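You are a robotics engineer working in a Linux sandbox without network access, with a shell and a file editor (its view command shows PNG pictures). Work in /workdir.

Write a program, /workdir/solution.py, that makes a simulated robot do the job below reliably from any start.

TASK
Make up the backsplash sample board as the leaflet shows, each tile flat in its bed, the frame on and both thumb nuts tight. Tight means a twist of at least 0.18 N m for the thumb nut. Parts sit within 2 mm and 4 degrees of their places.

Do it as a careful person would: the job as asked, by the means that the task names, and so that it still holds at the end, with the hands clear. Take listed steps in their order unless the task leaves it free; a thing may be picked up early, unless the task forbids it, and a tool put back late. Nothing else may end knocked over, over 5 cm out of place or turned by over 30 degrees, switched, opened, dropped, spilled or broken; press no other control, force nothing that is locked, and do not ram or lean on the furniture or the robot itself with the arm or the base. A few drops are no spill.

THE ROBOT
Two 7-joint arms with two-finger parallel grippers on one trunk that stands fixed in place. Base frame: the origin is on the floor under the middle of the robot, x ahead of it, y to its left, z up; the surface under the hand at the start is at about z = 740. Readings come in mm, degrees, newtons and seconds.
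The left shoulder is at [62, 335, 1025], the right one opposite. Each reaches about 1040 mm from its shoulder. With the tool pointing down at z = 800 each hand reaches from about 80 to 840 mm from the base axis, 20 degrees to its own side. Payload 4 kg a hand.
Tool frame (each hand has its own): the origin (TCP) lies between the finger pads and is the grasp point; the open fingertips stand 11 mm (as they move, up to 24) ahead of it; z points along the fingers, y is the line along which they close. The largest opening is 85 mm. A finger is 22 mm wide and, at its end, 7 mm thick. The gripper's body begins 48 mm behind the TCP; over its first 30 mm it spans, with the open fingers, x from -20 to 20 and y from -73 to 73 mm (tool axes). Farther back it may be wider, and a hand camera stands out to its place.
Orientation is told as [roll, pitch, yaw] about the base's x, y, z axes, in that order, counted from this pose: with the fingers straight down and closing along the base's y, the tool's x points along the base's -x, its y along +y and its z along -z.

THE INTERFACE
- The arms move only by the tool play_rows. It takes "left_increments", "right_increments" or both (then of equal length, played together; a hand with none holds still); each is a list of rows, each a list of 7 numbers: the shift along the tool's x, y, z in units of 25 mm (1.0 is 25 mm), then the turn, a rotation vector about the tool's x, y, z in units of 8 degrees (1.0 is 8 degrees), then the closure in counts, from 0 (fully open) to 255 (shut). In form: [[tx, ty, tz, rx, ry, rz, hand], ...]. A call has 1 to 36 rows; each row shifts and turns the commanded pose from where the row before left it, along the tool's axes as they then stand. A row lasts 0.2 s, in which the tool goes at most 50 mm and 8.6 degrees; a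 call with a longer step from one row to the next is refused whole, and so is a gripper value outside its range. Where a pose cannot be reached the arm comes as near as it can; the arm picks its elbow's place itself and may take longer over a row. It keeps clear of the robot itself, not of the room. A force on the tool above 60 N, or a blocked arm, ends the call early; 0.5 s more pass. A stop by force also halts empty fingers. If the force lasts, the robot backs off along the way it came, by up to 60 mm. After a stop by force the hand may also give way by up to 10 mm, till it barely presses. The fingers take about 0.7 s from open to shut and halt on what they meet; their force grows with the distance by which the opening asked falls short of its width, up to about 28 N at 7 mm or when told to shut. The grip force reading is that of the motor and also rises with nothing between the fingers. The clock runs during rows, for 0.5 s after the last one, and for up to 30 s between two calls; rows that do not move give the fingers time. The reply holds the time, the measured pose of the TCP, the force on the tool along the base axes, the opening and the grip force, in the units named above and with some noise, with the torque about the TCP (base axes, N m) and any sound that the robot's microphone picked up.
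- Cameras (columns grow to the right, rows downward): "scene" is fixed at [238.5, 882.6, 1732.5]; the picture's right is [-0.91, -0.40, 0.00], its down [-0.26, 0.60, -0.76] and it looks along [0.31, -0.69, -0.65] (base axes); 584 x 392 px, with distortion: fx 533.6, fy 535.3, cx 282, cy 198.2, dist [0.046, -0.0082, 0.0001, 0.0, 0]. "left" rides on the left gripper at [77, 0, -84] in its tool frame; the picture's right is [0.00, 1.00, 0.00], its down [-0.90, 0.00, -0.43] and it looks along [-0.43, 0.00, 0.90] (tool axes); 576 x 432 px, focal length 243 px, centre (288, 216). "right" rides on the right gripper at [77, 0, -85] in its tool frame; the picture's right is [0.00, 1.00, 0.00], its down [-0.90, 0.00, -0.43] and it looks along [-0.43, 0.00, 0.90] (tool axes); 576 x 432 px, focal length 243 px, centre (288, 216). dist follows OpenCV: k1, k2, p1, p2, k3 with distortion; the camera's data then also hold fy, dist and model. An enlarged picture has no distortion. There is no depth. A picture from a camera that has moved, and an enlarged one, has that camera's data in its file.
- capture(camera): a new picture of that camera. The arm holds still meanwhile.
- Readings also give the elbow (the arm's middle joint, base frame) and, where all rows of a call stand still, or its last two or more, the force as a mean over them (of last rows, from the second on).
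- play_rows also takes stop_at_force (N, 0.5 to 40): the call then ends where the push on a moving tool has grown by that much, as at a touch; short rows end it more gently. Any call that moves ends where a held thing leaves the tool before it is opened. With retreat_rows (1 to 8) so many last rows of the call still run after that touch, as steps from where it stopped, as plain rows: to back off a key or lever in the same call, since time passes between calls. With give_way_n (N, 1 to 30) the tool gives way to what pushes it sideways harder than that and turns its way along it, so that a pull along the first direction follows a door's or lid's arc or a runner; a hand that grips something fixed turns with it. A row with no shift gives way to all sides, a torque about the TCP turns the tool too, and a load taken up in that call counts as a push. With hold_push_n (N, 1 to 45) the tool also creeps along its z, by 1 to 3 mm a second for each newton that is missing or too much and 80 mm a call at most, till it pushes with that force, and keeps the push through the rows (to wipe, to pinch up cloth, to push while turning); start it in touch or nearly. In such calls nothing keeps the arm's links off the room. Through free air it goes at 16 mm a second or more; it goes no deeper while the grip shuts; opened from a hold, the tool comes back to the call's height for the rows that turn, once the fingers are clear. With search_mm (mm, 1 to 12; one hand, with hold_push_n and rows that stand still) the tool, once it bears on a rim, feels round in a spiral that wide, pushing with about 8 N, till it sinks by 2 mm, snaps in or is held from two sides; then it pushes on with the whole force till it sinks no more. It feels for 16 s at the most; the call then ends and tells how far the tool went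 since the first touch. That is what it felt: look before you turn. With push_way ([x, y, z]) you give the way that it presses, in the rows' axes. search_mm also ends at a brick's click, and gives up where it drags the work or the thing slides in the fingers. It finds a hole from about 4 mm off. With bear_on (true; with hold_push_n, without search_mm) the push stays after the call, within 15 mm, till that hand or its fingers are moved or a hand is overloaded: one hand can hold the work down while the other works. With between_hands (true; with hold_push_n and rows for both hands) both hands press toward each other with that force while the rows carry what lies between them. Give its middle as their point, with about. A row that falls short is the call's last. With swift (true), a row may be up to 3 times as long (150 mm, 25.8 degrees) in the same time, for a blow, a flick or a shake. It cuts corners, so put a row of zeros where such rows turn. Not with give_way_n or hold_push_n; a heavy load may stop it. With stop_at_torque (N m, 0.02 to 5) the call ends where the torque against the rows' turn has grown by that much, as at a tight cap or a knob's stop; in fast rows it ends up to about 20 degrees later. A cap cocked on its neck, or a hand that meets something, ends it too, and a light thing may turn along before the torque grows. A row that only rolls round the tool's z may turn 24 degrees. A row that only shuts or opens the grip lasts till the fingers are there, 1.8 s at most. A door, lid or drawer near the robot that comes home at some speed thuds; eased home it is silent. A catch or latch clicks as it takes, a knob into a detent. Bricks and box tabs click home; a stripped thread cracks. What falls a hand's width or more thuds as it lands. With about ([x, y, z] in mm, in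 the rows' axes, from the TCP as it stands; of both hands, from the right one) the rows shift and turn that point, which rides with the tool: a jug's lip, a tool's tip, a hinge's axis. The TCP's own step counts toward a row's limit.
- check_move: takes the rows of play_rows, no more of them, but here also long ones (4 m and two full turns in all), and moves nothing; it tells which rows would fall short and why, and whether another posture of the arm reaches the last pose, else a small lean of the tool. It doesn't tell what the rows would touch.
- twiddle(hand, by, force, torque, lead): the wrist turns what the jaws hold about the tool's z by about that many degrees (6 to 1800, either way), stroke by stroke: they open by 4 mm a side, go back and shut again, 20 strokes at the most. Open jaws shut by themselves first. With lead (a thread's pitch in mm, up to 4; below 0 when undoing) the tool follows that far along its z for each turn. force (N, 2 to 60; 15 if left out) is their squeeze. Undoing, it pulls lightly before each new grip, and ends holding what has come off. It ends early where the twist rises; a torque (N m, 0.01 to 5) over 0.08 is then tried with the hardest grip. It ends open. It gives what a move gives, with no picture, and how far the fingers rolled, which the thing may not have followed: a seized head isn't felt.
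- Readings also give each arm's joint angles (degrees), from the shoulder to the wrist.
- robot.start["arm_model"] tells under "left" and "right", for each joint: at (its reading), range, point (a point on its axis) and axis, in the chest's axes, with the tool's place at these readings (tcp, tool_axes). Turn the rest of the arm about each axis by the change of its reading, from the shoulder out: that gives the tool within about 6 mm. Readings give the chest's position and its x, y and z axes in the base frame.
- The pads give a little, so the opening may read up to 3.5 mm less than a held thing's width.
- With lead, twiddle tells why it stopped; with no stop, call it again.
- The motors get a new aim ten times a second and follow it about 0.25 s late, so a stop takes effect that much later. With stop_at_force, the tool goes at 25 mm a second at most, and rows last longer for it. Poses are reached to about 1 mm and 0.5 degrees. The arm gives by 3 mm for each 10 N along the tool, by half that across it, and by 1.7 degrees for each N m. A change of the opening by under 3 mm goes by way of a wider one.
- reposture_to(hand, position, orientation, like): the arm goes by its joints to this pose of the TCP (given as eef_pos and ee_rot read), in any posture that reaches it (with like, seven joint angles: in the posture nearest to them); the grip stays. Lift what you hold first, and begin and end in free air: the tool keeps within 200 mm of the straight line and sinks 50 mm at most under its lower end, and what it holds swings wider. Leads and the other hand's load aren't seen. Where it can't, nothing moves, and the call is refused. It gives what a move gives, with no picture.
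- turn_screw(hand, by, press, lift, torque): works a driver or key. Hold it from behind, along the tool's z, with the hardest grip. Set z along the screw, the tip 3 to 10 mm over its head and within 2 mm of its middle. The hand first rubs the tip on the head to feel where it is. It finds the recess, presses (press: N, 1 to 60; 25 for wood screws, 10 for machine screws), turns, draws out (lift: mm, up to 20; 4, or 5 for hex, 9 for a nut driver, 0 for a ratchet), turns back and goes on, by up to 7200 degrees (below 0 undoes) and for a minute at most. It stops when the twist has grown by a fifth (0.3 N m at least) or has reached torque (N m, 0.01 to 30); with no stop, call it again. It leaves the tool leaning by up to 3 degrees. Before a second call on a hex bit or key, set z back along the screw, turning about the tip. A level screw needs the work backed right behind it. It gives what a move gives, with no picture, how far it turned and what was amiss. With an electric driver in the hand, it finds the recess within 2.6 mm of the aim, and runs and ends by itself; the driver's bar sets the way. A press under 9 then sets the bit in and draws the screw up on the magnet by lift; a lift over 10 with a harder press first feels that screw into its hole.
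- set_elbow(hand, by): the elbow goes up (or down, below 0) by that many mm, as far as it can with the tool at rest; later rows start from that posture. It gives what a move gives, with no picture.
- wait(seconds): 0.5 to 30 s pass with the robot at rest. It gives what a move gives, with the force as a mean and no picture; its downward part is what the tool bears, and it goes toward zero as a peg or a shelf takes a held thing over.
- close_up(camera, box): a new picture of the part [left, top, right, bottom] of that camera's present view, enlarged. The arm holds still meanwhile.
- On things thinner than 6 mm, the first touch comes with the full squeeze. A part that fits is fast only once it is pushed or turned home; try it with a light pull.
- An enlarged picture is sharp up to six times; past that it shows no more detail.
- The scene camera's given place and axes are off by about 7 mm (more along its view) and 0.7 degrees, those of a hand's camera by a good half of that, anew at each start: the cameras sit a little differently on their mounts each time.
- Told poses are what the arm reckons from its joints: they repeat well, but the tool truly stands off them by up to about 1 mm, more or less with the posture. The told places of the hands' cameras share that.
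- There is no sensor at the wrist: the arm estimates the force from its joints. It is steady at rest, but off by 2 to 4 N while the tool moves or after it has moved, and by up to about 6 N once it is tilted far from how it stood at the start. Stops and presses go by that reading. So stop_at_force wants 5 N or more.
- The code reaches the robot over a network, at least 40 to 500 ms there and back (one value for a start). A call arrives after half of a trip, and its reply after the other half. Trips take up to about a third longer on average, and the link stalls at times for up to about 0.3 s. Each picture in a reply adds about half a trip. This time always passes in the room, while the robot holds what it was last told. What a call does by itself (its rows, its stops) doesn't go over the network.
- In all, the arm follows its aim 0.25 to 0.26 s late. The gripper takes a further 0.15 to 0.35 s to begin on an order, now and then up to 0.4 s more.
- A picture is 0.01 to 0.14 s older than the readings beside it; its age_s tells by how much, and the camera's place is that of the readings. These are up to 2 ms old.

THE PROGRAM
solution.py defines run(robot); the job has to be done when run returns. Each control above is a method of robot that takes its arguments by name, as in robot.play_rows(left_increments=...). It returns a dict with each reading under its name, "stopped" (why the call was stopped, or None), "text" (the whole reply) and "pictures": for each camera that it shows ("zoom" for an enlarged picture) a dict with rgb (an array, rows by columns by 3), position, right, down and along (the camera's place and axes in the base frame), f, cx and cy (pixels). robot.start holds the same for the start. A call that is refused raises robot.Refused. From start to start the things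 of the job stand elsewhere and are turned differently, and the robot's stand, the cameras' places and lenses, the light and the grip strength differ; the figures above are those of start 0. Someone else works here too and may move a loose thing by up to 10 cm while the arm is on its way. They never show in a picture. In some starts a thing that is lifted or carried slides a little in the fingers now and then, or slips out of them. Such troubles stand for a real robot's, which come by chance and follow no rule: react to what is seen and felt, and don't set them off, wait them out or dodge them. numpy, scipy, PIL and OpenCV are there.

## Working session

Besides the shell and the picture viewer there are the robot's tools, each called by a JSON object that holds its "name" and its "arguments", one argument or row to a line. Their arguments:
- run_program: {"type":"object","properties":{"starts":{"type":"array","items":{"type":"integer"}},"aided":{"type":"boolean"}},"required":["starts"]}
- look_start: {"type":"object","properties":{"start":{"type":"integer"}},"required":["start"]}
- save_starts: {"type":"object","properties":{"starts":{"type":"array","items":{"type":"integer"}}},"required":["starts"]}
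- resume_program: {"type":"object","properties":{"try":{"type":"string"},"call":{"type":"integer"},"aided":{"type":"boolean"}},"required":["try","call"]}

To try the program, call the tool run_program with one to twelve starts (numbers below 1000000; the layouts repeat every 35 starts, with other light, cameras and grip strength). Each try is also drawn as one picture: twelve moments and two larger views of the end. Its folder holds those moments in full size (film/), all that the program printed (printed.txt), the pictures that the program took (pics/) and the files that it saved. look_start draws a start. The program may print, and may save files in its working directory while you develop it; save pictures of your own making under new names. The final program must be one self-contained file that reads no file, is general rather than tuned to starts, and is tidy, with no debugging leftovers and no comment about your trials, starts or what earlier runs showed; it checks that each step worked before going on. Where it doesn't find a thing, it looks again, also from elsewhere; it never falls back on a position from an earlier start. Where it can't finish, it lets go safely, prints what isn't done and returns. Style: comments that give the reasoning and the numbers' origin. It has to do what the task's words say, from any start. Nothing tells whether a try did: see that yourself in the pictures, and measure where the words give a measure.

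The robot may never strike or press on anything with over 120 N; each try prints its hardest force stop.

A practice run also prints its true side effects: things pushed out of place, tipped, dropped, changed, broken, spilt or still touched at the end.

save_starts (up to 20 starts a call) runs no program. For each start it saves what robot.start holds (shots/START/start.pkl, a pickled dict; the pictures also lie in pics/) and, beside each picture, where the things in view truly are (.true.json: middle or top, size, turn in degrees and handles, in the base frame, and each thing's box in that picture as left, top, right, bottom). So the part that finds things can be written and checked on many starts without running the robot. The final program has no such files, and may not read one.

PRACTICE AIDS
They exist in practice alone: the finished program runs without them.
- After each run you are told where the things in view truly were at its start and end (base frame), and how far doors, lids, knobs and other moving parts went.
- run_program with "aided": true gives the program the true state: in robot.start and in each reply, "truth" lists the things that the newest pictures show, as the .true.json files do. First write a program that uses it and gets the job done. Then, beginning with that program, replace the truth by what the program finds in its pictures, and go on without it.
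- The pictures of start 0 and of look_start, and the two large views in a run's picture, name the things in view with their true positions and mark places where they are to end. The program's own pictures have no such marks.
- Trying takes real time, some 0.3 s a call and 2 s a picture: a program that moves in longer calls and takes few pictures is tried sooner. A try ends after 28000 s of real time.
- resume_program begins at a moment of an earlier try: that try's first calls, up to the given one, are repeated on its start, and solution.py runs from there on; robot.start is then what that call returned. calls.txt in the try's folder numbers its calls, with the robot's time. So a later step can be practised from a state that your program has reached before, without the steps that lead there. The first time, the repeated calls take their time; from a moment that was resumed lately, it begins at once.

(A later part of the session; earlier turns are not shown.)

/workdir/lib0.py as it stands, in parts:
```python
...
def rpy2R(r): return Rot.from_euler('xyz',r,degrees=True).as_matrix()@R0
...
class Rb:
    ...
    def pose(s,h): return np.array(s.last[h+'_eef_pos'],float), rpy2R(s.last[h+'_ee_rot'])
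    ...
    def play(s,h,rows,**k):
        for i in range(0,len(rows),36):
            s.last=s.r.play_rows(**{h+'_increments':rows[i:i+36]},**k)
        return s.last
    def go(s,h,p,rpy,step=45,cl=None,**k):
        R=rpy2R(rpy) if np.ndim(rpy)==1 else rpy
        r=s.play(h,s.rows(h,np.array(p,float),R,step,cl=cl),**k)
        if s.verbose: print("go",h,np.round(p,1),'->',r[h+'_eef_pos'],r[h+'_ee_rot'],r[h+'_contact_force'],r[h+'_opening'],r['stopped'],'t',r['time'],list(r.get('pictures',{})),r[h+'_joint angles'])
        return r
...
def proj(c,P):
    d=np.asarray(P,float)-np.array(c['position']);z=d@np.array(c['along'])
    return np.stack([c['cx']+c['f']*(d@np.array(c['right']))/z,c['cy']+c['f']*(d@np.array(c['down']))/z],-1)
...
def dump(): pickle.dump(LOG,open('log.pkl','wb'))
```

View /workdir/pics/s.png

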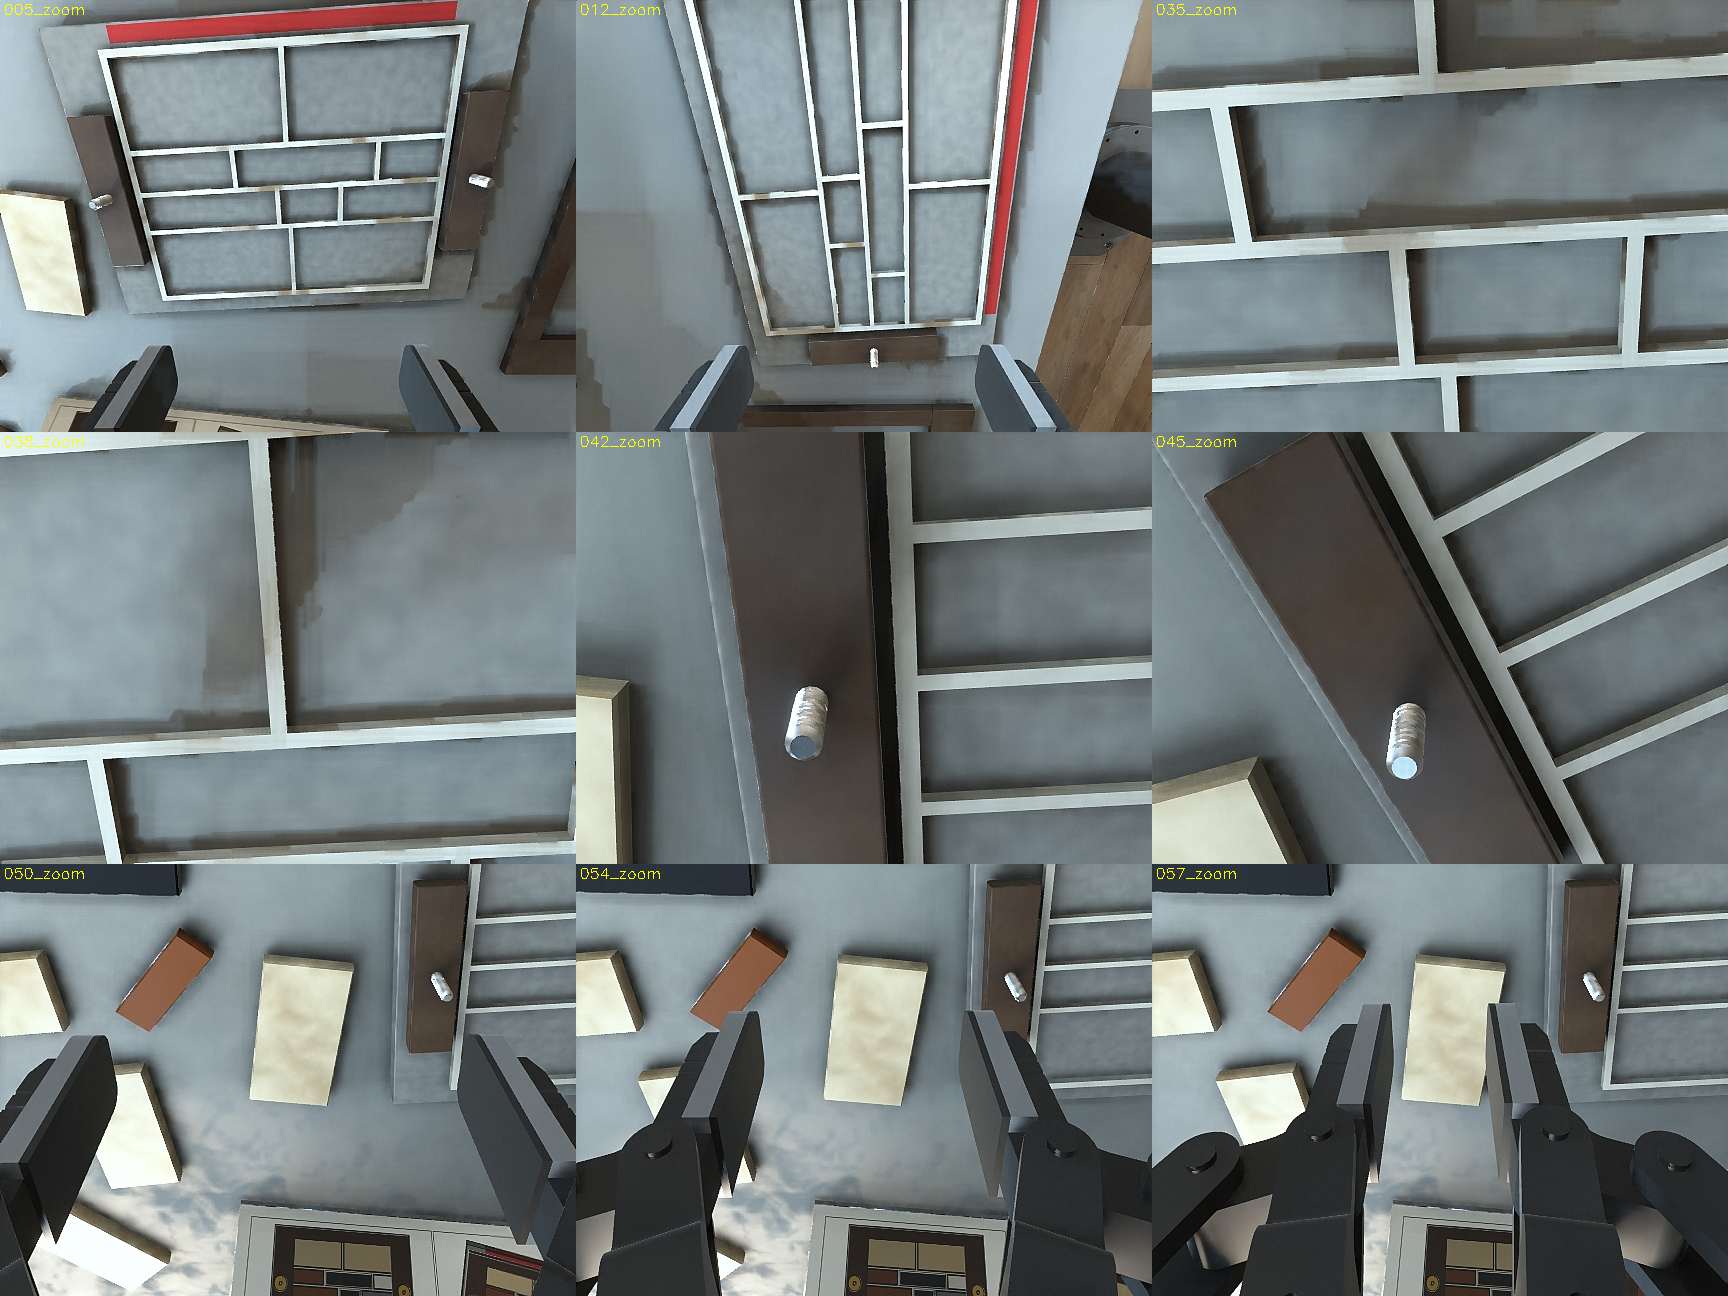

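```bash
cd /workdir; cat > ba0.py <<'E'
from lib0 import *
from scipy.optimize import least_squares
from scipy.ndimage import map_coordinates, gaussian_filter
L=pickle.load(open('runs/006_start0/log.pkl','rb'))
for e in L:
    c=e['pic'];p=np.array(e['last']['right_eef_pos']);R=rpy2R(e['last']['right_ee_rot'])
    print(e['tag'],p,e['last']['right_ee_rot'],np.round(R.T@(c['position']-p),2),np.round(R.T@c['along'],4),np.round(R.T@c['right'],4),c['f'],c['cx'],c['cy'],c['rgb'].shape)
print(L[0]['reply'].keys()); print(L[0]['reply'].get('truth'))
import glob
for s in range(0,35,4):
    d=pickle.load(open(f'shots/{s}/start.pkl','rb'))
    for h in('left','right'):
        c=d['pictures'][h];p=np.array(d[h+'_eef_pos']);R=rpy2R(d[h+'_ee_rot'])
        print(s,h,np.round(R.T@(c['position']-p),2),np.round(R.T@c['along'],4),np.round(R.T@c['right'],4),c['f'],c['cx'],c['cy'])
E
python3 ba0.py | cut -c1-400
```

```text
cal [ 684.8 -100.9  899. ] [-0.1, -0.1, 0.4] [ 76.45   0.99 -84.94] [-0.4307 -0.001   0.9026] [-6.e-04  1.e+00  1.e-03] 315.4 290.0 280.8 (432, 576, 3)
cal [674.1 -71.  900.4] [0.0, 0.1, 44.6] [ 75.81   0.46 -84.77] [-4.311e-01 -4.000e-04  9.023e-01] [-1.2e-03  1.0e+00 -2.0e-04] 315.4 287.3 280.8 (432, 576, 3)
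cal [640.5 -56.8 880.6] [0.0, -0.1, 89.8] [ 75.75  -0.56 -84.63] [-4.304e-01 -3.000e-04  9.026e-01] [-2.e-04  1.e+00  2.e-04] 315.4 290.0 280.8 (432, 576, 3)
cal [609.7 -70.1 879.5] [-0.2, 0.0, 135.1] [ 76.37  -1.15 -85.  ] [-4.295e-01 -3.000e-04  9.030e-01] [-9.e-04  1.e+00 -1.e-04] 315.4 287.3 280.8 (432, 576, 3)
cal [ 595.6 -102.2  899.9] [-0.1, 0.0, 179.9] [ 77.4   -1.08 -84.7 ] [-4.306e-01  2.000e-04  9.025e-01] [-8.e-04  1.e+00 -6.e-04] 315.4 288.7 280.8 (432, 576, 3)
cal [640.8 -56.7 899.6] [0.2, 0.4, 90.3] [ 76.    -0.61 -84.87] [-4.304e-01 -8.000e-04  9.026e-01] [-4.e-04  1.e+00  6.e-04] 314.7 289.3 280.2 (432, 576, 3)
cal [ 663.5 -111.6  899.6] [0.2, 0.0, -5.6] [ 76.35   1.15 -85.  ] [-4.311e-01 -9.000e-04  9.023e-01] [-1.9000e-03  1.0001e+00  1.0000e-04] 315.4 279.5 280.8 (432, 576, 3)
cal [ 663.5 -111.6  899.5] [0.2, 0.0, -5.6] [ 76.35   1.15 -85.1 ] [-0.4311 -0.001   0.9023] [-1.9000e-03  1.0001e+00  2.0000e-04] 315.4 279.5 280.8 (432, 576, 3)
close [ 680.9 -101.6  805.2] [-0.2, 0.1, 0.0] [ 76.35   0.8  -84.67] [-4.310e-01 -4.000e-04  9.024e-01] [-0.001  1.     0.   ] 727.7 291.0 348.0 (432, 576, 3)
close [ 639.9 -102.5  804.8] [0.0, 0.0, 0.0] [ 76.2   1.2 -84.7] [-0.4303 -0.0017  0.9027] [-1.8e-03  1.0e+00  9.0e-04] 727.7 288.0 348.0 (432, 576, 3)
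close [ 680.6 -215.1  805.3] [-0.1, 0.0, 0.0] [ 76.2    1.05 -84.8 ] [-4.303e-01  1.000e-04  9.027e-01] [-1.5e-03  1.0e+00 -7.0e-04] 727.7 288.0 330.0 (432, 576, 3)
close [ 673.1 -228.6  805.5] [0.0, 0.0, -23.3] [ 76.97   1.26 -84.7 ] [-0.4304 -0.0014  0.9026] [-1.4e-03  1.0e+00  9.0e-04] 727.7 291.0 306.0 (432, 576, 3)
fing [ 599.7 -300.1  899.6] [0.1, 0.1, -0.3] [ 76.25   1.05 -84.67] [-4.298e-01 -2.000e-04  9.030e-01] [-1.7e-03  1.0e+00 -5.0e-04] 485.2 290.0 72.0 (432, 576, 3)
fing [ 599.7 -300.1  899.5] [0.1, 0.2, -0.3] [ 76.4    1.05 -84.63] [-4.313e-01 -3.000e-04  9.022e-01] [-1.7e-03  1.0e+00 -5.0e-04] 485.2 288.0 72.0 (432, 576, 3)
fing [ 599.7 -300.1  899.6] [0.1, 0.1, -0.3] [ 76.25   1.05 -84.67] [-4.297e-01 -2.000e-04  9.030e-01] [-1.7e-03  1.0e+00 -5.0e-04] 485.2 290.0 72.0 (432, 576, 3)
fing [ 599.7 -300.1  899.6] [0.1, 0.1, -0.3] [ 76.25   1.05 -84.67] [-4.297e-01 -2.000e-04  9.030e-01] [-1.7e-03  1.0e+00 -5.0e-04] 485.2 290.0 72.0 (432, 576, 3)
dict_keys(['stopped', '1.30 times; it has an f, cx and cy of its own', 'truth'])
[{'name': 'sample board', 'centre': [641.0, -102.0, 762.0], 'size': [280.0, 194.0, 44.0], 'yaw': -87.0, 'tilt': 0, 'foot_top_z': [740.0, 784.0]}, {'name': 'travertine tile', 'centre': [698.0, -295.0, 745.0], 'size': [100.0, 50.0, 10.0], 'yaw': 173.0, 'tilt': 0, 'foot_top_z': [740.0, 750.0]}, {'name': 'travertine tile', 'centre': [671.0, -483.0, 745.0], 'size': [100.0, 50.0, 10.0], 'yaw': -85.0, 't
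0 left [ 77.    -0.55 -85.  ] [-4.310e-01 -1.000e-04  9.023e-01] [-1.2e-03  1.0e+00 -4.0e-04] 242.6 288.0 216.0
0 right [ 76.05   1.02 -84.73] [-4.303e-01  4.000e-04  9.027e-01] [-4.e-04  1.e+00 -7.e-04] 242.6 288.0 216.0
4 left [ 78.2   0.  -85.4] [-4.312e-01  2.000e-04  9.022e-01] [9.e-04 1.e+00 3.e-04] 242.6 288.0 216.0
4 right [ 75.4  -0.2 -85.1] [-0.4308 -0.001   0.9025] [4.0e-04 1.0e+00 1.2e-03] 242.6 288.0 216.0
8 left [ 77.2  -0.9 -85.4] [-0.4307 -0.0023  0.9026] [-0.0021  1.      0.0015] 242.6 288.0 216.0
8 right [ 75.65   0.8  -84.73] [-0.4295 -0.0014  0.9031] [-1.7e-03  1.0e+00  7.0e-04] 242.6 288.0 216.0
12 left [ 77.4   0.6 -85.1] [-0.4298  0.002   0.9029] [ 0.0018  1.     -0.0014] 242.6 288.0 216.0
12 right [ 76.    -1.07 -84.9 ] [-0.4303  0.0012  0.9027] [-0.      1.     -0.0013] 242.6 288.0 216.0
16 left [ 76.5   0.7 -85.4] [-4.297e-01 -9.000e-04  9.030e-01] [2.e-04 1.e+00 1.e-03] 242.6 288.0 216.0
16 right [ 77.6   -1.06 -84.8 ] [-0.4304 -0.001   0.9027] [-2.e-04  1.e+00  9.e-04] 242.6 288.0 216.0
20 left [ 76.3  -0.3 -85. ] [-0.4294 -0.0014  0.9031] [8.e-04 1.e+00 2.e-03] 242.6 288.0 216.0
20 right [ 77.45   0.9  -85.04] [-0.4288 -0.0016  0.9033] [4.e-04 1.e+00 2.e-03] 242.6 288.0 216.0
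24 left [ 77.55   0.   -85.26] [-0.4292  0.0015  0.9032] [ 1.8e-03  1.0e+00 -8.0e-04] 242.6 288.0 216.0
24 right [ 75.95  -0.75 -84.73] [-4.285e-01  8.000e-04  9.036e-01] [ 1.e-04  1.e+00 -9.e-04] 242.6 288.0 216.0
28 left [ 75.9    0.13 -85.3 ] [-4.304e-01  4.000e-04  9.027e-01] [-3.e-04  1.e+00 -6.e-04] 242.6 288.0 216.0
28 right [ 78.35   0.4  -84.84] [-4.298e-01 -5.000e-04  9.029e-01] [-1.1e-03  1.0e+00  1.0e-04] 242.6 288.0 216.0
32 left [ 77.7   -1.55 -85.3 ] [-4.292e-01  9.000e-04  9.032e-01] [-3.0e-04  1.0e+00 -1.2e-03] 242.6 288.0 216.0
32 right [ 76.45   1.51 -84.73] [-4.286e-01  2.000e-04  9.036e-01] [-1.e-04  1.e+00 -3.e-04] 242.6 288.0 216.0
```

```bash
cd /workdir; cat > ba1.py <<'E'
from lib0 import *
from scipy.optimize import least_squares
from scipy.ndimage import map_coordinates, gaussian_filter
L=[e for e in pickle.load(open('runs/006_start0/log.pkl','rb')) if e['tag']!='fing']
def beds(g):
    W=200+g; out=[]
    y=23+g+g/2+25
    for s in(1,-1):
        out+= [(-50-g/2,s*y,100,50),(50+g/2,s*y,100,50)]
    for s,ls in((1,(64,40,92)),(-1,(40,92,64))):
        x=-W/2; gg=(W-196)/2
        for l in ls: out.append((x+l/2,s*(11.5+g/2),l,23)); x+=l+gg
    return out
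def camfix(c,k):
    A=np.stack([c['right'],c['down'],c['along']],1); U,_,V=np.linalg.svd(A);A=U@V
    B=A@Rot.from_rotvec(np.radians(k[3:6])).as_matrix()
    return dict(position=c['position']+A@k[:3],right=B[:,0],down=B[:,1],along=B[:,2],f=c['f']*(1+k[6]/100),cx=c['cx']-0.5,cy=c['cy']-0.5)
def pts(q):
    x,y,a,z,g,cl=q[:6]; P=[];N=[];ID=[]
    for i,(bx,by,l,w) in enumerate(beds(g)):
        for j,n in enumerate([(1,0),(-1,0),(0,1),(0,-1)]):
            n=np.array(n,float);t=np.array([-n[1],n[0]]);h=np.array([l,w])/2
            for s in np.linspace(-.8,.8,int(abs(t)@h/2)):
                P.append(np.array([bx,by])+n*(h+cl)+t*h*s);N.append(n);ID.append(i*4+j)
    R=Rot.from_euler('z',a,degrees=True).as_matrix()
    P=np.c_[np.array(P),np.zeros(len(P))]@R.T+[x,y,z];N=np.c_[np.array(N),np.zeros(len(P))]@R.T
    return P,N,np.array(ID)
q=np.array([641,-102,-87,754,4,.5, 0,0,0,0,0,0,0.])
def sample(G,uv,n,r):
    s=np.arange(-r,r+.01,.25);X=uv[:,None]+n[:,None]*s[None,:,None]
    I=map_coordinates(G,[X[...,1],X[...,0]],order=1,mode='nearest');return s,I
for it,rmm in enumerate([4,3,2,1.2,1,1]):
    obs=[];P,N,ID=pts(q)
    for e in L:
        c=camfix(e['pic'],q[6:]);G=gaussian_filter(e['pic']['rgb'].astype(float).mean(2),.8)
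        uv=proj(c,P);T=np.c_[-N[:,1],N[:,0],N[:,2]];t=proj(c,P+T)-uv;n=np.c_[-t[:,1],t[:,0]];n/=np.linalg.norm(n,axis=1)[:,None]
        sc=((proj(c,P+N)-uv)*n).sum(1);n*=np.sign(sc)[:,None];sc=abs(sc)
        vis=((c['position']-P)*N).sum(1)>0   # camera on the rib's side: occluding edge
        ok=(uv[:,0]>5)&(uv[:,0]<570)&(uv[:,1]>5)&(uv[:,1]<426)
        r=rmm*np.median(sc[ok]);s,I=sample(G,uv,n,r);D=np.gradient(I,axis=1)*4
        k=np.clip(D.argmax(1),1,len(s)-2);ii=np.arange(len(k));a,b_,c_=D[ii,k-1],D[ii,k],D[ii,k+1]
        d=s[k]+.25*np.clip(.5*(a-c_)/(a-2*b_+c_-1e-9),-1,1)
        ok&=b_>6
        obs.append((ok&vis,uv+n*d[:,None],n,sc,ok&~vis))
    def res(q,which=0):
        P,_,_=pts(q);return [(((proj(camfix(e['pic'],q[6:]),P)-o[1])*o[2]).sum(1)/o[3])[o[which]] for e,o in zip(L,obs)]
    q0=q.copy()
    def F(q):
        pr=list(q[6:]/[3,3,3,.4,.4,.4,1]*.3)
        if it<2: pr+=list((q[4:6]-q0[4:6])*100)
        return np.r_[np.concatenate(res(q)),pr]
    q=least_squares(F,q,loss='cauchy',f_scale=rmm/5).x
    print(np.round(q,2),[round(float(np.median(abs(r))),2) for r in res(q)])
print('visible wall side:',[round(float(np.median(r)),2) for r in res(q,4)])
R=res(q)
for i in range(40):
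    v=np.concatenate([r[ID[o[0]]==i] for r,o in zip(R,obs)])
    print(i//4,i%4,len(v),np.round(np.median(v),2) if len(v) else '',end=' | ')
pickle.dump(q,open('q0.pkl','wb'))
for j in (0,10):
    im=cv2.resize(L[j]['pic']['rgb'][:,:,::-1],None,fx=2,fy=2);uv=proj(camfix(L[j]['pic'],q[6:]),pts(q)[0])
    for u in uv: cv2.circle(im,(int(u[0]*2+1),int(u[1]*2+1)),1,(0,0,255),-1)
    cv2.imwrite(f'pics/o{j}.png',im)
E
python3 ba1.py
```

```text
[ 6.4161e+02 -1.0088e+02 -8.7120e+01  7.3789e+02  4.0000e+00  2.7000e-01
  2.0200e+00 -6.7000e+00  1.9370e+01  1.0900e+00 -4.0000e-01  3.2000e-01
 -1.8000e-01] [0.2, 0.22, 0.26, 0.24, 0.2, 0.23, 0.3, 0.29, 5.05, 6.1, 0.08, nan]
[ 6.4184e+02 -1.0086e+02 -8.6790e+01  7.6526e+02  4.0000e+00  3.7000e-01
  1.1100e+00  1.0000e-01 -5.3600e+00  2.0000e-02 -1.5000e-01  2.0000e-01
  1.0000e-01] [0.15, 0.07, 0.16, 0.04, 0.14, 0.14, 0.16, 0.15, 0.06, 0.09, 0.1, 0.08]
[ 6.4184e+02 -1.0086e+02 -8.6770e+01  7.6610e+02  4.0300e+00  4.0000e-01
  1.0600e+00  4.5000e-01 -6.1400e+00  2.0000e-02 -1.3000e-01  1.7000e-01
  1.0000e-01] [0.12, 0.07, 0.16, 0.04, 0.11, 0.15, 0.11, 0.11, 0.05, 0.12, 0.05, 0.01]
[ 6.4184e+02 -1.0086e+02 -8.6770e+01  7.6624e+02  4.0300e+00  4.0000e-01
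  1.0500e+00  4.9000e-01 -6.2600e+00  1.0000e-02 -1.3000e-01  1.7000e-01
  8.0000e-02] [0.13, 0.07, 0.16, 0.04, 0.12, 0.1, 0.15, 0.16, 0.05, 0.1, 0.05, 0.02]
[ 6.4184e+02 -1.0086e+02 -8.6770e+01  7.6607e+02  4.0400e+00  4.0000e-01
  1.0500e+00  4.1000e-01 -6.1200e+00  1.0000e-02 -1.3000e-01  1.7000e-01
  8.0000e-02] [0.1, 0.07, 0.16, 0.04, 0.1, 0.13, 0.16, 0.16, 0.05, 0.1, 0.05, 0.01]
[ 6.4183e+02 -1.0086e+02 -8.6770e+01  7.6596e+02  4.0400e+00  4.0000e-01
  1.0500e+00  3.7000e-01 -6.0400e+00  1.0000e-02 -1.3000e-01  1.7000e-01
  9.0000e-02] [0.1, 0.07, 0.16, 0.04, 0.1, 0.14, 0.16, 0.16, 0.05, 0.1, 0.05, 0.01]
visible wall side: [0.05, 0.07, -0.03, 0.01, 0.07, 0.05, 0.01, 0.0, -0.14, -0.05, -0.11, -0.12]
0 0 60 0.05 | 0 1 0  | 0 2 0  | 0 3 188 -0.03 | 1 0 2 -0.06 | 1 1 38 0.09 | 1 2 0  | 1 3 208 -0.01 | 2 0 60 0.04 | 2 1 0  | 2 2 125 -0.05 | 2 3 0  | 3 0 3 -0.09 | 3 1 50 0.01 | 3 2 124 0.02 | 3 3 9 -0.15 | 4 0 45 0.06 | 4 1 0  | 4 2 16 -0.0 | 4 3 104 -0.01 | 5 0 20 0.06 | 5 1 0  | 5 2 10 -0.0 | 5 3 70 0.01 | 6 0 5 -0.05 | 6 1 25 0.17 | 6 2 23 -0.08 | 6 3 168 0.0 | 7 0 40 0.06 | 7 1 0  | 7 2 20 0.02 | 7 3 40 -0.03 | 8 0 0  | 8 1 0  | 8 2 46 -0.0 | 8 3 138 -0.01 | 9 0 5 -0.09 | 9 1 50 0.02 | 9 2 32 0.0 | 9 3 87 -0.0 | 
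numpy/_core/fromnumeric.py:3860: RuntimeWarning: Mean of empty slice.
  return _methods._mean(a, axis=axis, dtype=dtype,
numpy/_core/_methods.py:144: RuntimeWarning: invalid value encountered in scalar divide
  ret = ret.dtype.type(ret / rcount)
```

```bash
cd /workdir; cat lib0.py > solution.py; cat >> solution.py <<'E'
def run(robot):
    b=Rb(robot); h='right'
    def st(tag,r=None):
        r=r or b.last
        print(tag,r[h+'_eef_pos'],r[h+'_ee_rot'],r[h+'_contact_force'],r[h+'_opening'],r['stopped'],r['time'])
    def wait(t=0.5): b.last=robot.wait(seconds=t)
    b.go('left',[400,350,1050],[0,0,0])
    b.go(h,[560,-290,850],[0,0,45],cl=255); st('arr')
    for i in range(2): wait(); st('w')
    for d in (0,0,0.2,0.2,0.2,-0.2,-0.2,-0.2):
        b.play(h,[[d/25,0,0,0,0,0,255]]); st('step %.1f'%d)
    for d in (.2,.2,-.2):
        b.play(h,[[0,0,0,0,0,d/8,255]]); st('turn %.1f'%d)
    a=np.radians(-86.77);Rb_=np.array([[np.cos(a),-np.sin(a)],[np.sin(a),np.cos(a)]]);C=np.array([641.8,-100.9])
    for tag,xy,z0 in [('table',[560,-290],775),('floor',C+Rb_@[50,-54],800),('rib',C+Rb_@[50,-27],800),('bearer',C+Rb_@[121,-30],810),('base',C+Rb_@[123,-75],800),('stud',C+Rb_@[121,0],820)]:
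        p=b.pose(h)[0]; b.go(h,[p[0],p[1],830],[0,0,3]); b.go(h,[*xy,830],[0,0,3]); b.go(h,[*xy,z0],[0,0,3])
        b.play(h,[[0,0,1/25,0,0,0,255]]*36,stop_at_force=6); st(tag); 
        if tag=='table': print(b.last['text'][-400:])
        wait(); st('  w')
    p=b.pose(h)[0]; b.go(h,[p[0],p[1],830],[0,0,3])
    xy=C+Rb_@[0,-54]+[0,20]
    b.go(h,[*xy,830],[0,0,3]); b.go(h,[*xy,790],[0,0,3])
    b.play(h,[[0,0,1/25,0,0,0,255]]*36,stop_at_force=6); st('floor')
    for i in range(4):
        b.play(h,[[2/25,0,0,0,0,0,255]]*4,stop_at_force=20); st('drag'); 
    p=b.pose(h)[0]; b.go(h,[p[0],p[1],900],[0,0,3])
    print(robot.capture(camera=h)['truth'][0])
E
```

```text
(no output)
```

{"name": "run_program", "arguments": {
  "starts": [0],
  "aided": true
}}

```text
start 0: the program ran to its end; ended at 98 s after 55 calls; force stops 0; side effects: none; picture: runs/007_start0/film.png
truly, at the start (base frame, mm): sample board middle [641.0, -102.0, 762.0], turned -87.0 degrees; travertine tile middle [698.0, -295.0, 745.0], turned 173.0 degrees; travertine tile middle [671.0, -483.0, 745.0], turned -85.0 degrees; medium slate strip middle [673.0, -573.0, 745.0], turned 178.0 degrees; short glass strip middle [542.0, -578.0, 745.0], turned -98.0 degrees; long glass strip middle [547.0, -382.0, 745.0], turned -85.0 degrees; short marble strip middle [581.0, -486.0, 745.0], turned 8.0 degrees; long glass strip middle [595.0, -401.0, 745.0], turned -92.0 degrees; medium glass strip middle [661.0, -370.0, 745.0], turned -39.0 degrees; travertine tile middle [774.0, -409.0, 745.0], turned -172.0 degrees; travertine tile middle [897.0, -449.0, 745.0], turned -133.0 degrees; sample frame middle [675.0, 198.0, 744.0], turned 0.0 degrees; thumb nut middle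 [597.0, 327.0, 747.0], turned -180.0 degrees; thumb nut middle [896.0, 340.0, 747.0], turned -144.0 degrees; model end wall middle [610.0, -637.0, 780.0], turned 0.0 degrees; model partition middle [610.0, -679.0, 780.0], turned 0.0 degrees
truly, at the end (base frame, mm): sample board middle [629.0, -102.0, 762.0], turned -86.0 degrees; travertine tile middle [698.0, -295.0, 745.0], turned 173.0 degrees; travertine tile middle [671.0, -483.0, 745.0], turned -85.0 degrees; long glass strip middle [547.0, -382.0, 745.0], turned -85.0 degrees; short marble strip middle [581.0, -486.0, 745.0], turned 8.0 degrees; long glass strip middle [595.0, -401.0, 745.0], turned -92.0 degrees; medium glass strip middle [661.0, -370.0, 745.0], turned -39.0 degrees; travertine tile middle [774.0, -409.0, 745.0], turned -172.0 degrees; travertine tile middle [897.0, -449.0, 745.0], turned -133.0 degrees; sample frame middle [675.0, 198.0, 744.0], turned 0.0 degrees; thumb nut middle [597.0, 327.0, 747.0], turned -180.0 degrees; thumb nut middle [896.0, 340.0, 747.0], turned -144.0 degrees; tile leaflet middle [973.0, -142.0, 873.0], turned -98.0 degrees
0.0], [0.0, 1.0, 0.0], [0.0, 0.0, 1.0]]
stopped in row 14 (right hand): the force on the tool changed by as much as was asked; the commanded pose now lies on the row's line, as far along as the tool got
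  w [559.8, -290.8, 764.3] [-0.4, 0.3, 2.9] [1.0, -0.3, 1.8] 0.0 None 29.8
floor [591.1, -153.8, 778.6] [0.3, -0.1, 2.9] [2.2, -0.8, 2.6] 0.0 stopped in row 27 (right hand): the force on the tool changed by as much as was asked; the commanded pose now lies on the row's line, as far along as the tool got 39.9
  w [591.2, -153.7, 778.6] [0.3, -0.1, 2.8] [2.5, -0.9, 2.4] 0.0 None 41.2
rib [618.0, -153.1, 782.4] [-0.2, -0.3, 3.2] [0.7, -0.8, 2.5] 0.0 stopped in row 22 (right hand): the force on the tool changed by as much as was asked; the commanded pose now lies on the row's line, as far along as the tool got 49.8
  w [618.2, -153.1, 782.4] [-0.2, -0.3, 3.2] [0.4, -0.8, 2.2] 0.0 None 51.1
bearer [618.6, -223.9, 788.9] [-0.5, 0.0, 3.1] [2.9, -0.7, 2.7] 0.0 stopped in row 25 (right hand): the force on the tool changed by as much as was asked; the commanded pose now lies on the row's line, as far along as the tool got 60.4
  w [618.7, -223.9, 788.9] [-0.5, 0.0, 3.1] [3.3, -1.1, 1.9] 0.0 None 61.7
base [573.4, -228.2, 778.4] [0.0, 0.2, 3.1] [0.7, 0.7, 1.8] 0.0 stopped in row 25 (right hand): the force on the tool changed by as much as was asked; the commanded pose now lies on the row's line, as far along as the tool got 70.8
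  w [573.6, -228.2, 778.4] [0.0, 0.2, 3.1] [0.7, 1.3, 2.1] 0.0 None 72.2
stud [648.7, -221.6, 808.5] [-0.1, 0.0, 3.1] [1.1, -0.3, 2.4] 0.0 stopped in row 17 (right hand): the force on the tool changed by as much as was asked; the commanded pose now lies on the row's line, as far along as the tool got 79.9
  w [648.9, -221.6, 808.5] [-0.1, -0.1, 3.0] [1.5, -1.0, 1.9] 0.0 None 81.2
floor [587.5, -83.3, 778.5] [0.3, 0.4, 3.0] [2.9, -0.2, 2.2] 0.0 stopped in row 16 (right hand): the force on the tool changed by as much as was asked; the commanded pose now lies on the row's line, as far along as the tool got 88.9
drag [579.8, -83.8, 778.2] [0.3, 0.4, 3.0] [4.5, -1.2, 1.8] 0.0 None 90.5
drag [572.0, -84.5, 778.5] [0.3, 0.4, 3.0] [3.9, -1.6, -0.2] 0.0 None 92.2
drag [568.3, -85.2, 780.9] [0.3, -0.3, 3.0] [9.4, 1.3, 1.0] 0.0 None 93.8
drag [561.2, -85.6, 781.0] [0.3, -0.3, 3.0] [11.0, -0.8, 2.2] 0.0 None 95.4
{'name': 'sample board', 'centre': [629.0, -102.0, 762.0], 'size': [280.0, 194.0, 44.0], 'yaw': -86.0, 'tilt': 0, 'foot_top_z': [740.0, 784.0]}
```

```bash
cd /workdir; head -20 runs/007_start0/printed.txt | cut -c1-130
```

```text
arr [560.0, -290.4, 849.8] [-0.2, 0.0, 45.0] [3.8, -2.2, 0.1] 0.0 None 5.8
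w [560.1, -290.4, 849.8] [-0.2, 0.0, 45.0] [3.6, -1.7, -0.1] 0.0 None 7.2
w [560.1, -290.4, 849.8] [-0.2, 0.0, 45.0] [3.5, -2.1, -0.2] 0.0 None 8.5
step 0.0 [560.1, -290.4, 849.8] [-0.2, 0.0, 45.0] [2.9, -2.1, 0.2] 0.0 None 9.5
step 0.0 [560.1, -290.4, 849.8] [-0.2, 0.0, 45.0] [2.9, -1.7, 0.6] 0.0 None 10.7
step 0.2 [560.1, -290.4, 849.8] [-0.2, 0.0, 45.0] [3.2, -1.8, 0.1] 0.0 None 11.6
step 0.2 [560.1, -290.4, 849.8] [-0.2, 0.0, 45.0] [3.3, -2.0, 0.4] 0.0 None 12.7
step 0.2 [560.1, -290.2, 850.0] [-0.2, 0.0, 45.0] [1.2, -0.9, 1.1] 0.0 None 14.4
step -0.2 [560.1, -290.4, 849.9] [-0.2, 0.0, 45.0] [1.2, -1.0, 1.5] 0.0 None 15.4
step -0.2 [560.1, -290.4, 849.9] [-0.2, 0.0, 45.0] [1.4, -1.0, 1.9] 0.0 None 16.5
step -0.2 [560.1, -290.4, 849.9] [-0.2, 0.0, 45.0] [0.8, -1.0, 1.5] 0.0 None 17.5
turn 0.2 [560.1, -290.4, 849.9] [-0.2, 0.0, 45.0] [0.6, -0.8, 1.4] 0.0 None 18.6
turn 0.2 [560.1, -290.3, 850.0] [-0.2, 0.0, 44.5] [0.8, -2.6, 1.0] 0.0 None 19.6
turn -0.2 [560.1, -290.4, 849.9] [-0.2, 0.0, 44.5] [0.8, -2.2, 0.9] 0.0 None 20.6
table [559.6, -290.8, 764.3] [-0.4, 0.3, 2.9] [0.8, -0.3, 2.7] 0.0 stopped in row 14 (right hand): the force on the tool changed b
.2, 31.7, 95.4, -33.3, 45.5, -154.1]
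right_elbow: [356.1, -206.0, 1297.0]
right joints allow a turn about the tool's z of: [40.0, -360.0]
chest position: [0.0, -0.0, 1024.8]
chest axes: [[1.0, 0.0, 0.0], [0.0, 1.0, 0.0], [0.0, 0.0, 1.0]]
```

```bash
mkdir -p /workdir/src; cd /workdir
cat > src/a_core.py <<'E'
import itertools

import cv2
import numpy as np
from scipy.optimize import least_squares
from scipy.spatial.transform import Rotation

UP = np.array([0.0, 0.0, 1.0])
TOOL_DOWN = np.diag([-1.0, 1.0, -1.0])


class Trouble(Exception):
    """A step did not work out; the caller may look again and retry."""


def unit(v):
    v = np.asarray(v, float)
    return v / max(np.linalg.norm(v), 1e-9)


def spin(vector):
    """Rotation matrix of a rotation vector in degrees."""
    return Rotation.from_rotvec(np.radians(np.asarray(vector, float))).as_matrix()


def rot_z(degrees):
    return spin([0, 0, degrees])


def heading(degrees):
    return np.array([np.cos(np.radians(degrees)), np.sin(np.radians(degrees)), 0.0])


def azimuth(v):
    return float(np.degrees(np.arctan2(v[1], v[0])))


def wrap(degrees, period=360.0):
    return (degrees + period / 2) % period - period / 2


def at_height(p, z):
    return np.array([p[0], p[1], z], float)


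def gap_xy(a, b):
    return float(np.hypot(a[0] - b[0], a[1] - b[1]))


class Pose:
    """A rigid placement: origin p and axes R (columns)."""

    def __init__(self, p, R=None):
        self.p = np.array(p, float)
        self.R = np.eye(3) if R is None else np.array(R, float)

    def __matmul__(self, other):
        return Pose(self.p + self.R @ other.p, self.R @ other.R)

    def __call__(self, points):
        return np.asarray(points, float) @ self.R.T + self.p

    def inverse(self):
        return Pose(-self.R.T @ self.p, self.R.T)

    def shifted(self, by):
        return Pose(self.p + by, self.R)

    def raised(self, by):
        return self.shifted(UP * by)

    def nudged(self, q):
        """Shifted by q[:3] (mm) and turned by q[3:] (degrees) in its own axes."""
        return self @ Pose(q[:3], spin(q[3:6]))

    def offset_to(self, other):
        """The inverse of nudged."""
        d = self.inverse() @ other
        return np.r_[d.p, np.degrees(Rotation.from_matrix(d.R).as_rotvec())]

    @property
    def yaw(self):
        return azimuth(self.R[:, 0])

    @property
    def tilt(self):
        return float(np.degrees(np.arccos(min(1.0, abs(self.R[2, 2])))))


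def flat(p, yaw):
    return Pose(p, rot_z(yaw))


def tool_axes(yaw, lean=(0, 0, 0)):
    """Fingers down, turned by yaw, then leant by a level rotation vector."""
    return spin(lean) @ rot_z(yaw) @ TOOL_DOWN


def yaw_and_lean(R):
    """The inverse of tool_axes."""
    axis = np.cross(UP, -R[:, 2])
    lean = unit(axis) * np.degrees(np.arctan2(np.linalg.norm(axis), -R[2, 2]))
    return azimuth((spin(-lean) @ R @ TOOL_DOWN)[:, 0]), lean


CAMERA_PITCH = np.radians(25.5)
MOUNT = Pose([77, 0, -85], np.array([[0, 1, 0],
                                     [-np.cos(CAMERA_PITCH), 0, -np.sin(CAMERA_PITCH)],
                                     [-np.sin(CAMERA_PITCH), 0, np.cos(CAMERA_PITCH)]]).T)
PICTURE = (576, 432)


def camera_pose(picture):
    u, _, vt = np.linalg.svd(np.array([picture[k] for k in ("right", "down", "along")], float).T)
    return Pose(picture["position"], u @ vt)


class View:
    """One picture with the pose of the camera and of the tool that carries it."""

    def __init__(self, picture, tool, mount, opening):
        self.rgb = np.asarray(picture["rgb"])
        self.f = float(picture["f"])
        self.centre = np.array([picture["cx"], picture["cy"]], float) - 0.5
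        self.tool = tool
        self.camera = tool @ mount
        self.opening = opening

    def project(self, points, camera=None):
        q = (camera or self.camera).inverse()(points)
        return self.centre + self.f * q[..., :2] / np.maximum(q[..., 2:], 1.0)

    def inside(self, uv, margin=2):
        h, w = self.rgb.shape[:2]
        return ((uv[..., 0] > margin) & (uv[..., 0] < w - 1 - margin)
                & (uv[..., 1] > margin) & (uv[..., 1] < h - 1 - margin))

    def on_plane(self, uv, z):
        uv = np.asarray(uv, float)
        rays = np.concatenate([(uv - self.centre) / self.f, np.ones(uv.shape[:-1] + (1,))], -1) @ self.camera.R.T
        return self.camera.p + rays * (z - self.camera.p[2]) / np.minimum(rays[..., 2:], -1e-3)


class Hand:
    def __init__(self, robot, name):
        self.robot, self.name = robot, name
        self.side = 1 if name == "left" else -1
        self.reading = robot.start
        self.model = robot.start["arm_model"][name]
        self.chest = Pose(robot.start["chest position"], np.array(robot.start["chest axes"], float).T)
        joints = np.array(self.model["point"], float)
        self.shoulder = self.chest(joints[1])
        self.wrist_length = float(np.linalg.norm(joints[5] - self.model["tcp"]))
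        self.aim = self.pose
        self.closure = 0
        self.mount = MOUNT
        picture = robot.start["pictures"][name]
        self.f = float(picture["f"])
        self.bias = self.pose.p - (camera_pose(picture) @ MOUNT.inverse()).p

    @property
    def pose(self):
        turn = Rotation.from_euler("xyz", self.reading[self.name + "_ee_rot"], degrees=True)
        return Pose(self.reading[self.name + "_eef_pos"], turn.as_matrix() @ TOOL_DOWN)

    @property
    def opening(self):
        return float(self.reading[self.name + "_opening"])

    @property
    def force(self):
        return np.array(self.reading[self.name + "_contact_force"], float)

    @property
    def joints(self):
        return np.array(self.reading[self.name + "_joint angles"], float)

    def stretch(self, pose):
        return float(np.linalg.norm(pose.p - self.wrist_length * pose.R[:, 2] - self.shoulder))

    def unwrapped(self, pose):
        yaw, lean = yaw_and_lean(pose.R)
        return 145 + wrap(yaw - 145), lean

    def waypoints(self, start, goal, step, turn=8.0, ease=True):
        (yaw0, lean0), (yaw1, lean1) = self.unwrapped(start), self.unwrapped(goal)
        rows = max(np.linalg.norm(goal.p - start.p) / step, np.linalg.norm(UP * (yaw1 - yaw0)) / turn + np.linalg.norm(lean1 - lean0) / turn)
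        pace = np.ones(max(1, int(np.ceil(rows))))
        if ease and rows > 1:
            pace = np.r_[0.35, 0.7, pace[1:], 0.7, 0.35]
        return [Pose(start.p + s * (goal.p - start.p), tool_axes(yaw0 + s * (yaw1 - yaw0), lean0 + s * (lean1 - lean0)))
                for s in np.cumsum(pace) / pace.sum()]

    def rows(self, poses, start=None):
        rows, previous = [], start or self.aim
        for pose in poses:
            q = previous.offset_to(pose)
            rows.append([float(v) for v in np.r_[q[:3] / 25, q[3:] / 8]] + [int(self.closure)])
            previous = pose
        return rows

    def play(self, poses, **options):
        for first in range(0, len(poses), 36):
            part, start = poses[first:first + 36], self.aim
            self.reading = self.robot.play_rows(**{self.name + "_increments": self.rows(part)}, **options)
            self.aim = part[-1]
            if self.reading["stopped"]:
                self.aim = self.nearest_on([start] + part)
                return self.reading["stopped"]
        return None

    def nearest_on(self, poses):
        now = self.pose
        fine = [a.nudged(a.offset_to(b) * s) for a, b in zip(poses, poses[1:]) for s in np.linspace(0, 1, 11)]
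        best = min(fine, key=lambda pose: np.linalg.norm(pose.offset_to(now)))
        return best if np.linalg.norm(best.offset_to(now)) < 3 else now

    def go(self, *goals, step=45.0, turn=8.0, **options):
        poses, start = [], self.aim
        for goal in goals:
            poses += self.waypoints(start, goal, step, turn)
            start = goal
        stopped = self.play(poses, **options)
        if np.linalg.norm(self.aim.offset_to(self.pose)) > 4:
            self.aim = self.pose
        return stopped

    def touch(self, way, force=6.0, step=1.0):
        return self.play(self.waypoints(self.aim, self.aim.shifted(way), step, ease=False), stop_at_force=force)

    def grip(self, closure, rows=1):
        self.closure = int(np.clip(round(closure), 0, 255))
        self.play([self.aim] * rows)

    def rest(self, seconds=0.5):
        self.reading = self.robot.wait(seconds=seconds)

    def look(self, points=None, margin=12, most=6.0):
        """A picture, enlarged as far as it can be with these points in it."""
        box = None
        if points is not None:
            q = (self.pose @ self.mount).inverse()(np.atleast_2d(points))
            size = np.array(PICTURE, float)
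            uv = size / 2 + self.f * q[:, :2] / np.maximum(q[:, 2:], 1.0)
            low, high = np.clip(uv.min(0) - margin, 0, size), np.clip(uv.max(0) + margin, 0, size)
            half = size / 2 * max(1 / most, ((high - low) / size).max())
            if half[0] < 0.9 * size[0] / 2:
                middle = np.clip((low + high) / 2, half, size - half)
                box = [int(round(v)) for v in np.r_[middle - half, middle + half]]
        if box:
            picture = self.robot.close_up(camera=self.name, box=box)["pictures"]["zoom"]
        else:
            picture = self.robot.capture(camera=self.name)["pictures"][self.name]
        return View(picture, (camera_pose(picture) @ MOUNT.inverse()).shifted(self.bias), self.mount, self.opening)
E
cat > src/dev.py <<'E'


import pickle
VIEWS = []
def keep(view, tag, **k):
    VIEWS.append(dict(tag=tag, rgb=view.rgb, f=view.f, centre=view.centre, tool=(view.tool.p, view.tool.R), camera=(view.camera.p, view.camera.R), opening=view.opening, **k))
    return view
def dump():
    pickle.dump(VIEWS, open('views.pkl', 'wb'))
def st(h, tag=''):
    r = h.reading; n = h.name
    print(tag, r[n+'_eef_pos'], r[n+'_ee_rot'], 'F', r[n+'_contact_force'], 'o', r[n+'_opening'], r[n+'_gripper_force'], 'err', np.round(h.aim.offset_to(h.pose), 1).tolist(), (r['stopped'] or '')[:60], 't', r['time'])
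def truth(robot, cams=('scene', 'left', 'right')):
    return robot.capture(camera='scene')['truth']
E
cat src/a_core.py src/dev.py > solution.py; cat >> solution.py <<'E'
def run(robot):
    L,R=Hand(robot,'left'),Hand(robot,'right')
    L.go(Pose([400,450,1000],tool_axes(90)))
    h=R
    h.go(Pose([540,-280,900],tool_axes(90)),Pose([540,-280,790],tool_axes(90)));st(h);print(h.joints)
    for cl in (0,40,80,100,140,170,190,220,245):
        h.grip(cl); h.go(Pose([540,-280,768],tool_axes(90)))
        h.touch(-UP*25); h.rest(); print(cl,h.opening,h.pose.p[2]-740,h.force, h.joints if cl in(0,245) else ''); h.go(Pose([540,-280,772],tool_axes(90)))
    # drag by the bearer
    B=flat([641.3,-101.9,740],-86.8)
    h.grip(130)
    g=Pose(B([121,0,60]),tool_axes(B.yaw+90)); 
    h.go(h.aim.raised(60),g.raised(30),g); st(h,'over')
    h.go(g.raised(-60+19+22.5),step=10,stop_at_force=8); st(h,'down')
    h.grip(255); st(h,'grip')
    keep(h.look(),'bearer')
    for i in range(4):
        h.go(h.aim.shifted([-20,0,0]),step=5); st(h,'drag'); print(h.reading['right_torque'])
    h.grip(130); h.go(h.aim.raised(150)); print(truth(robot)[0]); dump()
E
```

```text
(no output)
```

{"name": "run_program", "arguments": {
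  "starts": [0],
  "aided": true
}}

```text
start 0: the program ran to its end; ended at 102 s after 59 calls; force stops 0; side effects: none; picture: runs/008_start0/film.png
truly, at the start (base frame, mm): sample board middle [641.0, -102.0, 762.0], turned -87.0 degrees; travertine tile middle [698.0, -295.0, 745.0], turned 173.0 degrees; travertine tile middle [671.0, -483.0, 745.0], turned -85.0 degrees; medium slate strip middle [673.0, -573.0, 745.0], turned 178.0 degrees; short glass strip middle [542.0, -578.0, 745.0], turned -98.0 degrees; long glass strip middle [547.0, -382.0, 745.0], turned -85.0 degrees; short marble strip middle [581.0, -486.0, 745.0], turned 8.0 degrees; long glass strip middle [595.0, -401.0, 745.0], turned -92.0 degrees; medium glass strip middle [661.0, -370.0, 745.0], turned -39.0 degrees; travertine tile middle [774.0, -409.0, 745.0], turned -172.0 degrees; travertine tile middle [897.0, -449.0, 745.0], turned -133.0 degrees; sample frame middle [675.0, 198.0, 744.0], turned 0.0 degrees; thumb nut middle [597.0, 327.0, 747.0], turned -180.0 degrees; thumb nut middle [896.0, 340.0, 747.0], turned -144.0 degrees; model end wall middle [610.0, -637.0, 780.0], turned 0.0 degrees; model partition middle [610.0, -679.0, 780.0], turned 0.0 degrees
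truly, at the end (base frame, mm): sample board middle [580.0, -102.0, 762.0], turned -93.0 degrees; travertine tile middle [698.0, -295.0, 745.0], turned 173.0 degrees; travertine tile middle [671.0, -483.0, 745.0], turned -85.0 degrees; medium slate strip middle [673.0, -573.0, 745.0], turned 178.0 degrees; short glass strip middle [542.0, -578.0, 745.0], turned -98.0 degrees; long glass strip middle [547.0, -382.0, 745.0], turned -85.0 degrees; short marble strip middle [581.0, -486.0, 745.0], turned 8.0 degrees; long glass strip middle [595.0, -401.0, 745.0], turned -92.0 degrees; medium glass strip middle [661.0, -370.0, 745.0], turned -39.0 degrees; travertine tile middle [774.0, -409.0, 745.0], turned -172.0 degrees; travertine tile middle [897.0, -449.0, 745.0], turned -133.0 degrees; sample frame middle [675.0, 198.0, 744.0], turned 0.0 degrees; thumb nut middle [597.0, 327.0, 747.0], turned -180.0 degrees; thumb nut middle [896.0, 340.0, 747.0], turned -144.0 degrees; tile leaflet middle [973.0, -142.0, 873.0], turned -98.0 degrees; model end wall middle [610.0, -637.0, 780.0], turned 0.0 degrees
 [539.9, -280.0, 790.0] [0.0, 0.0, 90.0] F [1.2, 0.1, 2.2] o 85.1 0.1 err [0.0, 0.1, 0.0, 0.0, 0.0, 0.0]  t 8.7
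[ 14.   41.8  12.7  98.5 -12.9  41.  -84.7]
0 85.1 11.399999999999977 [ 1.1 -1.1  3.2] [ 13.3  46.   11.6  99.4 -14.3  35.9 -83.6]
40 72.4 16.299999999999955 [3.3 0.  3.3] 
80 58.3 19.799999999999955 [ 2.2 -1.   2.4] 
100 52.1 21.200000000000045 [1.3 0.  3.2] 
140 38.4 23.0 [ 1.6 -1.5  2.8] 
170 28.3 24.100000000000023 [ 1.  -0.7  3.2] 
190 21.3 24.5 [ 2.3 -1.8  0.9] 
220 11.2 24.899999999999977 [ 1.4 -0.4  3.3] 
245 2.5 24.600000000000023 [ 0.9 -1.   1.9] [ 14.   44.6  12.8  99.3 -14.8  37.7 -83. ]
over [648.4, -222.1, 800.6] [-0.2, 0.1, 3.3] F [2.5, -0.1, 2.2] o 41.6 0.0 err [-0.4, 0.6, -0.6, 0.2, 0.1, -0.1]  t 84.5
down [647.7, -222.1, 781.0] [-0.2, 0.1, 3.3] F [2.2, 0.3, 2.7] o 41.6 0.0 err [0.3, 0.6, 0.5, 0.2, 0.1, -0.1]  t 86.4
grip [648.0, -223.5, 782.6] [-0.2, 0.0, 3.2] F [4.3, -0.8, 3.7] o 23.9 27.8 err [0.1, -0.8, -1.1, 0.2, -0.0, -0.0]  t 88.3
drag [631.9, -222.9, 782.4] [0.0, -0.5, 2.0] F [12.7, -2.6, 3.8] o 23.9 27.7 err [0.0, 0.0, 0.0, 0.0, 0.0, 0.0]  t 91.0
[0.49, 0.99, -0.62]
drag [612.0, -223.5, 782.6] [0.1, -0.5, 2.0] F [9.6, 0.2, 1.7] o 24.9 27.5 err [-0.1, -0.6, -0.2, -0.1, -0.0, -0.0]  t 93.3
[-0.06, 0.17, -0.89]
drag [592.8, -223.9, 782.4] [0.0, -0.4, 1.9] F [9.4, -1.6, 1.9] o 25.3 27.5 err [-0.9, -1.0, 0.0, 0.0, 0.1, 0.1]  t 95.5
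[-0.02, -0.03, -0.85]
drag [571.8, -224.2, 782.2] [0.0, -0.5, 1.9] F [9.0, -2.4, -1.1] o 26.0 27.7 err [0.1, -1.3, 0.2, 0.0, 0.0, 0.1]  t 97.7
[0.44, 0.33, -0.88]
{'name': 'sample board', 'centre': [580.0, -102.0, 762.0], 'size': [280.0, 194.0, 44.0], 'yaw': -93.0, 'tilt': 0, 'foot_top_z': [740.0, 784.0]}
```

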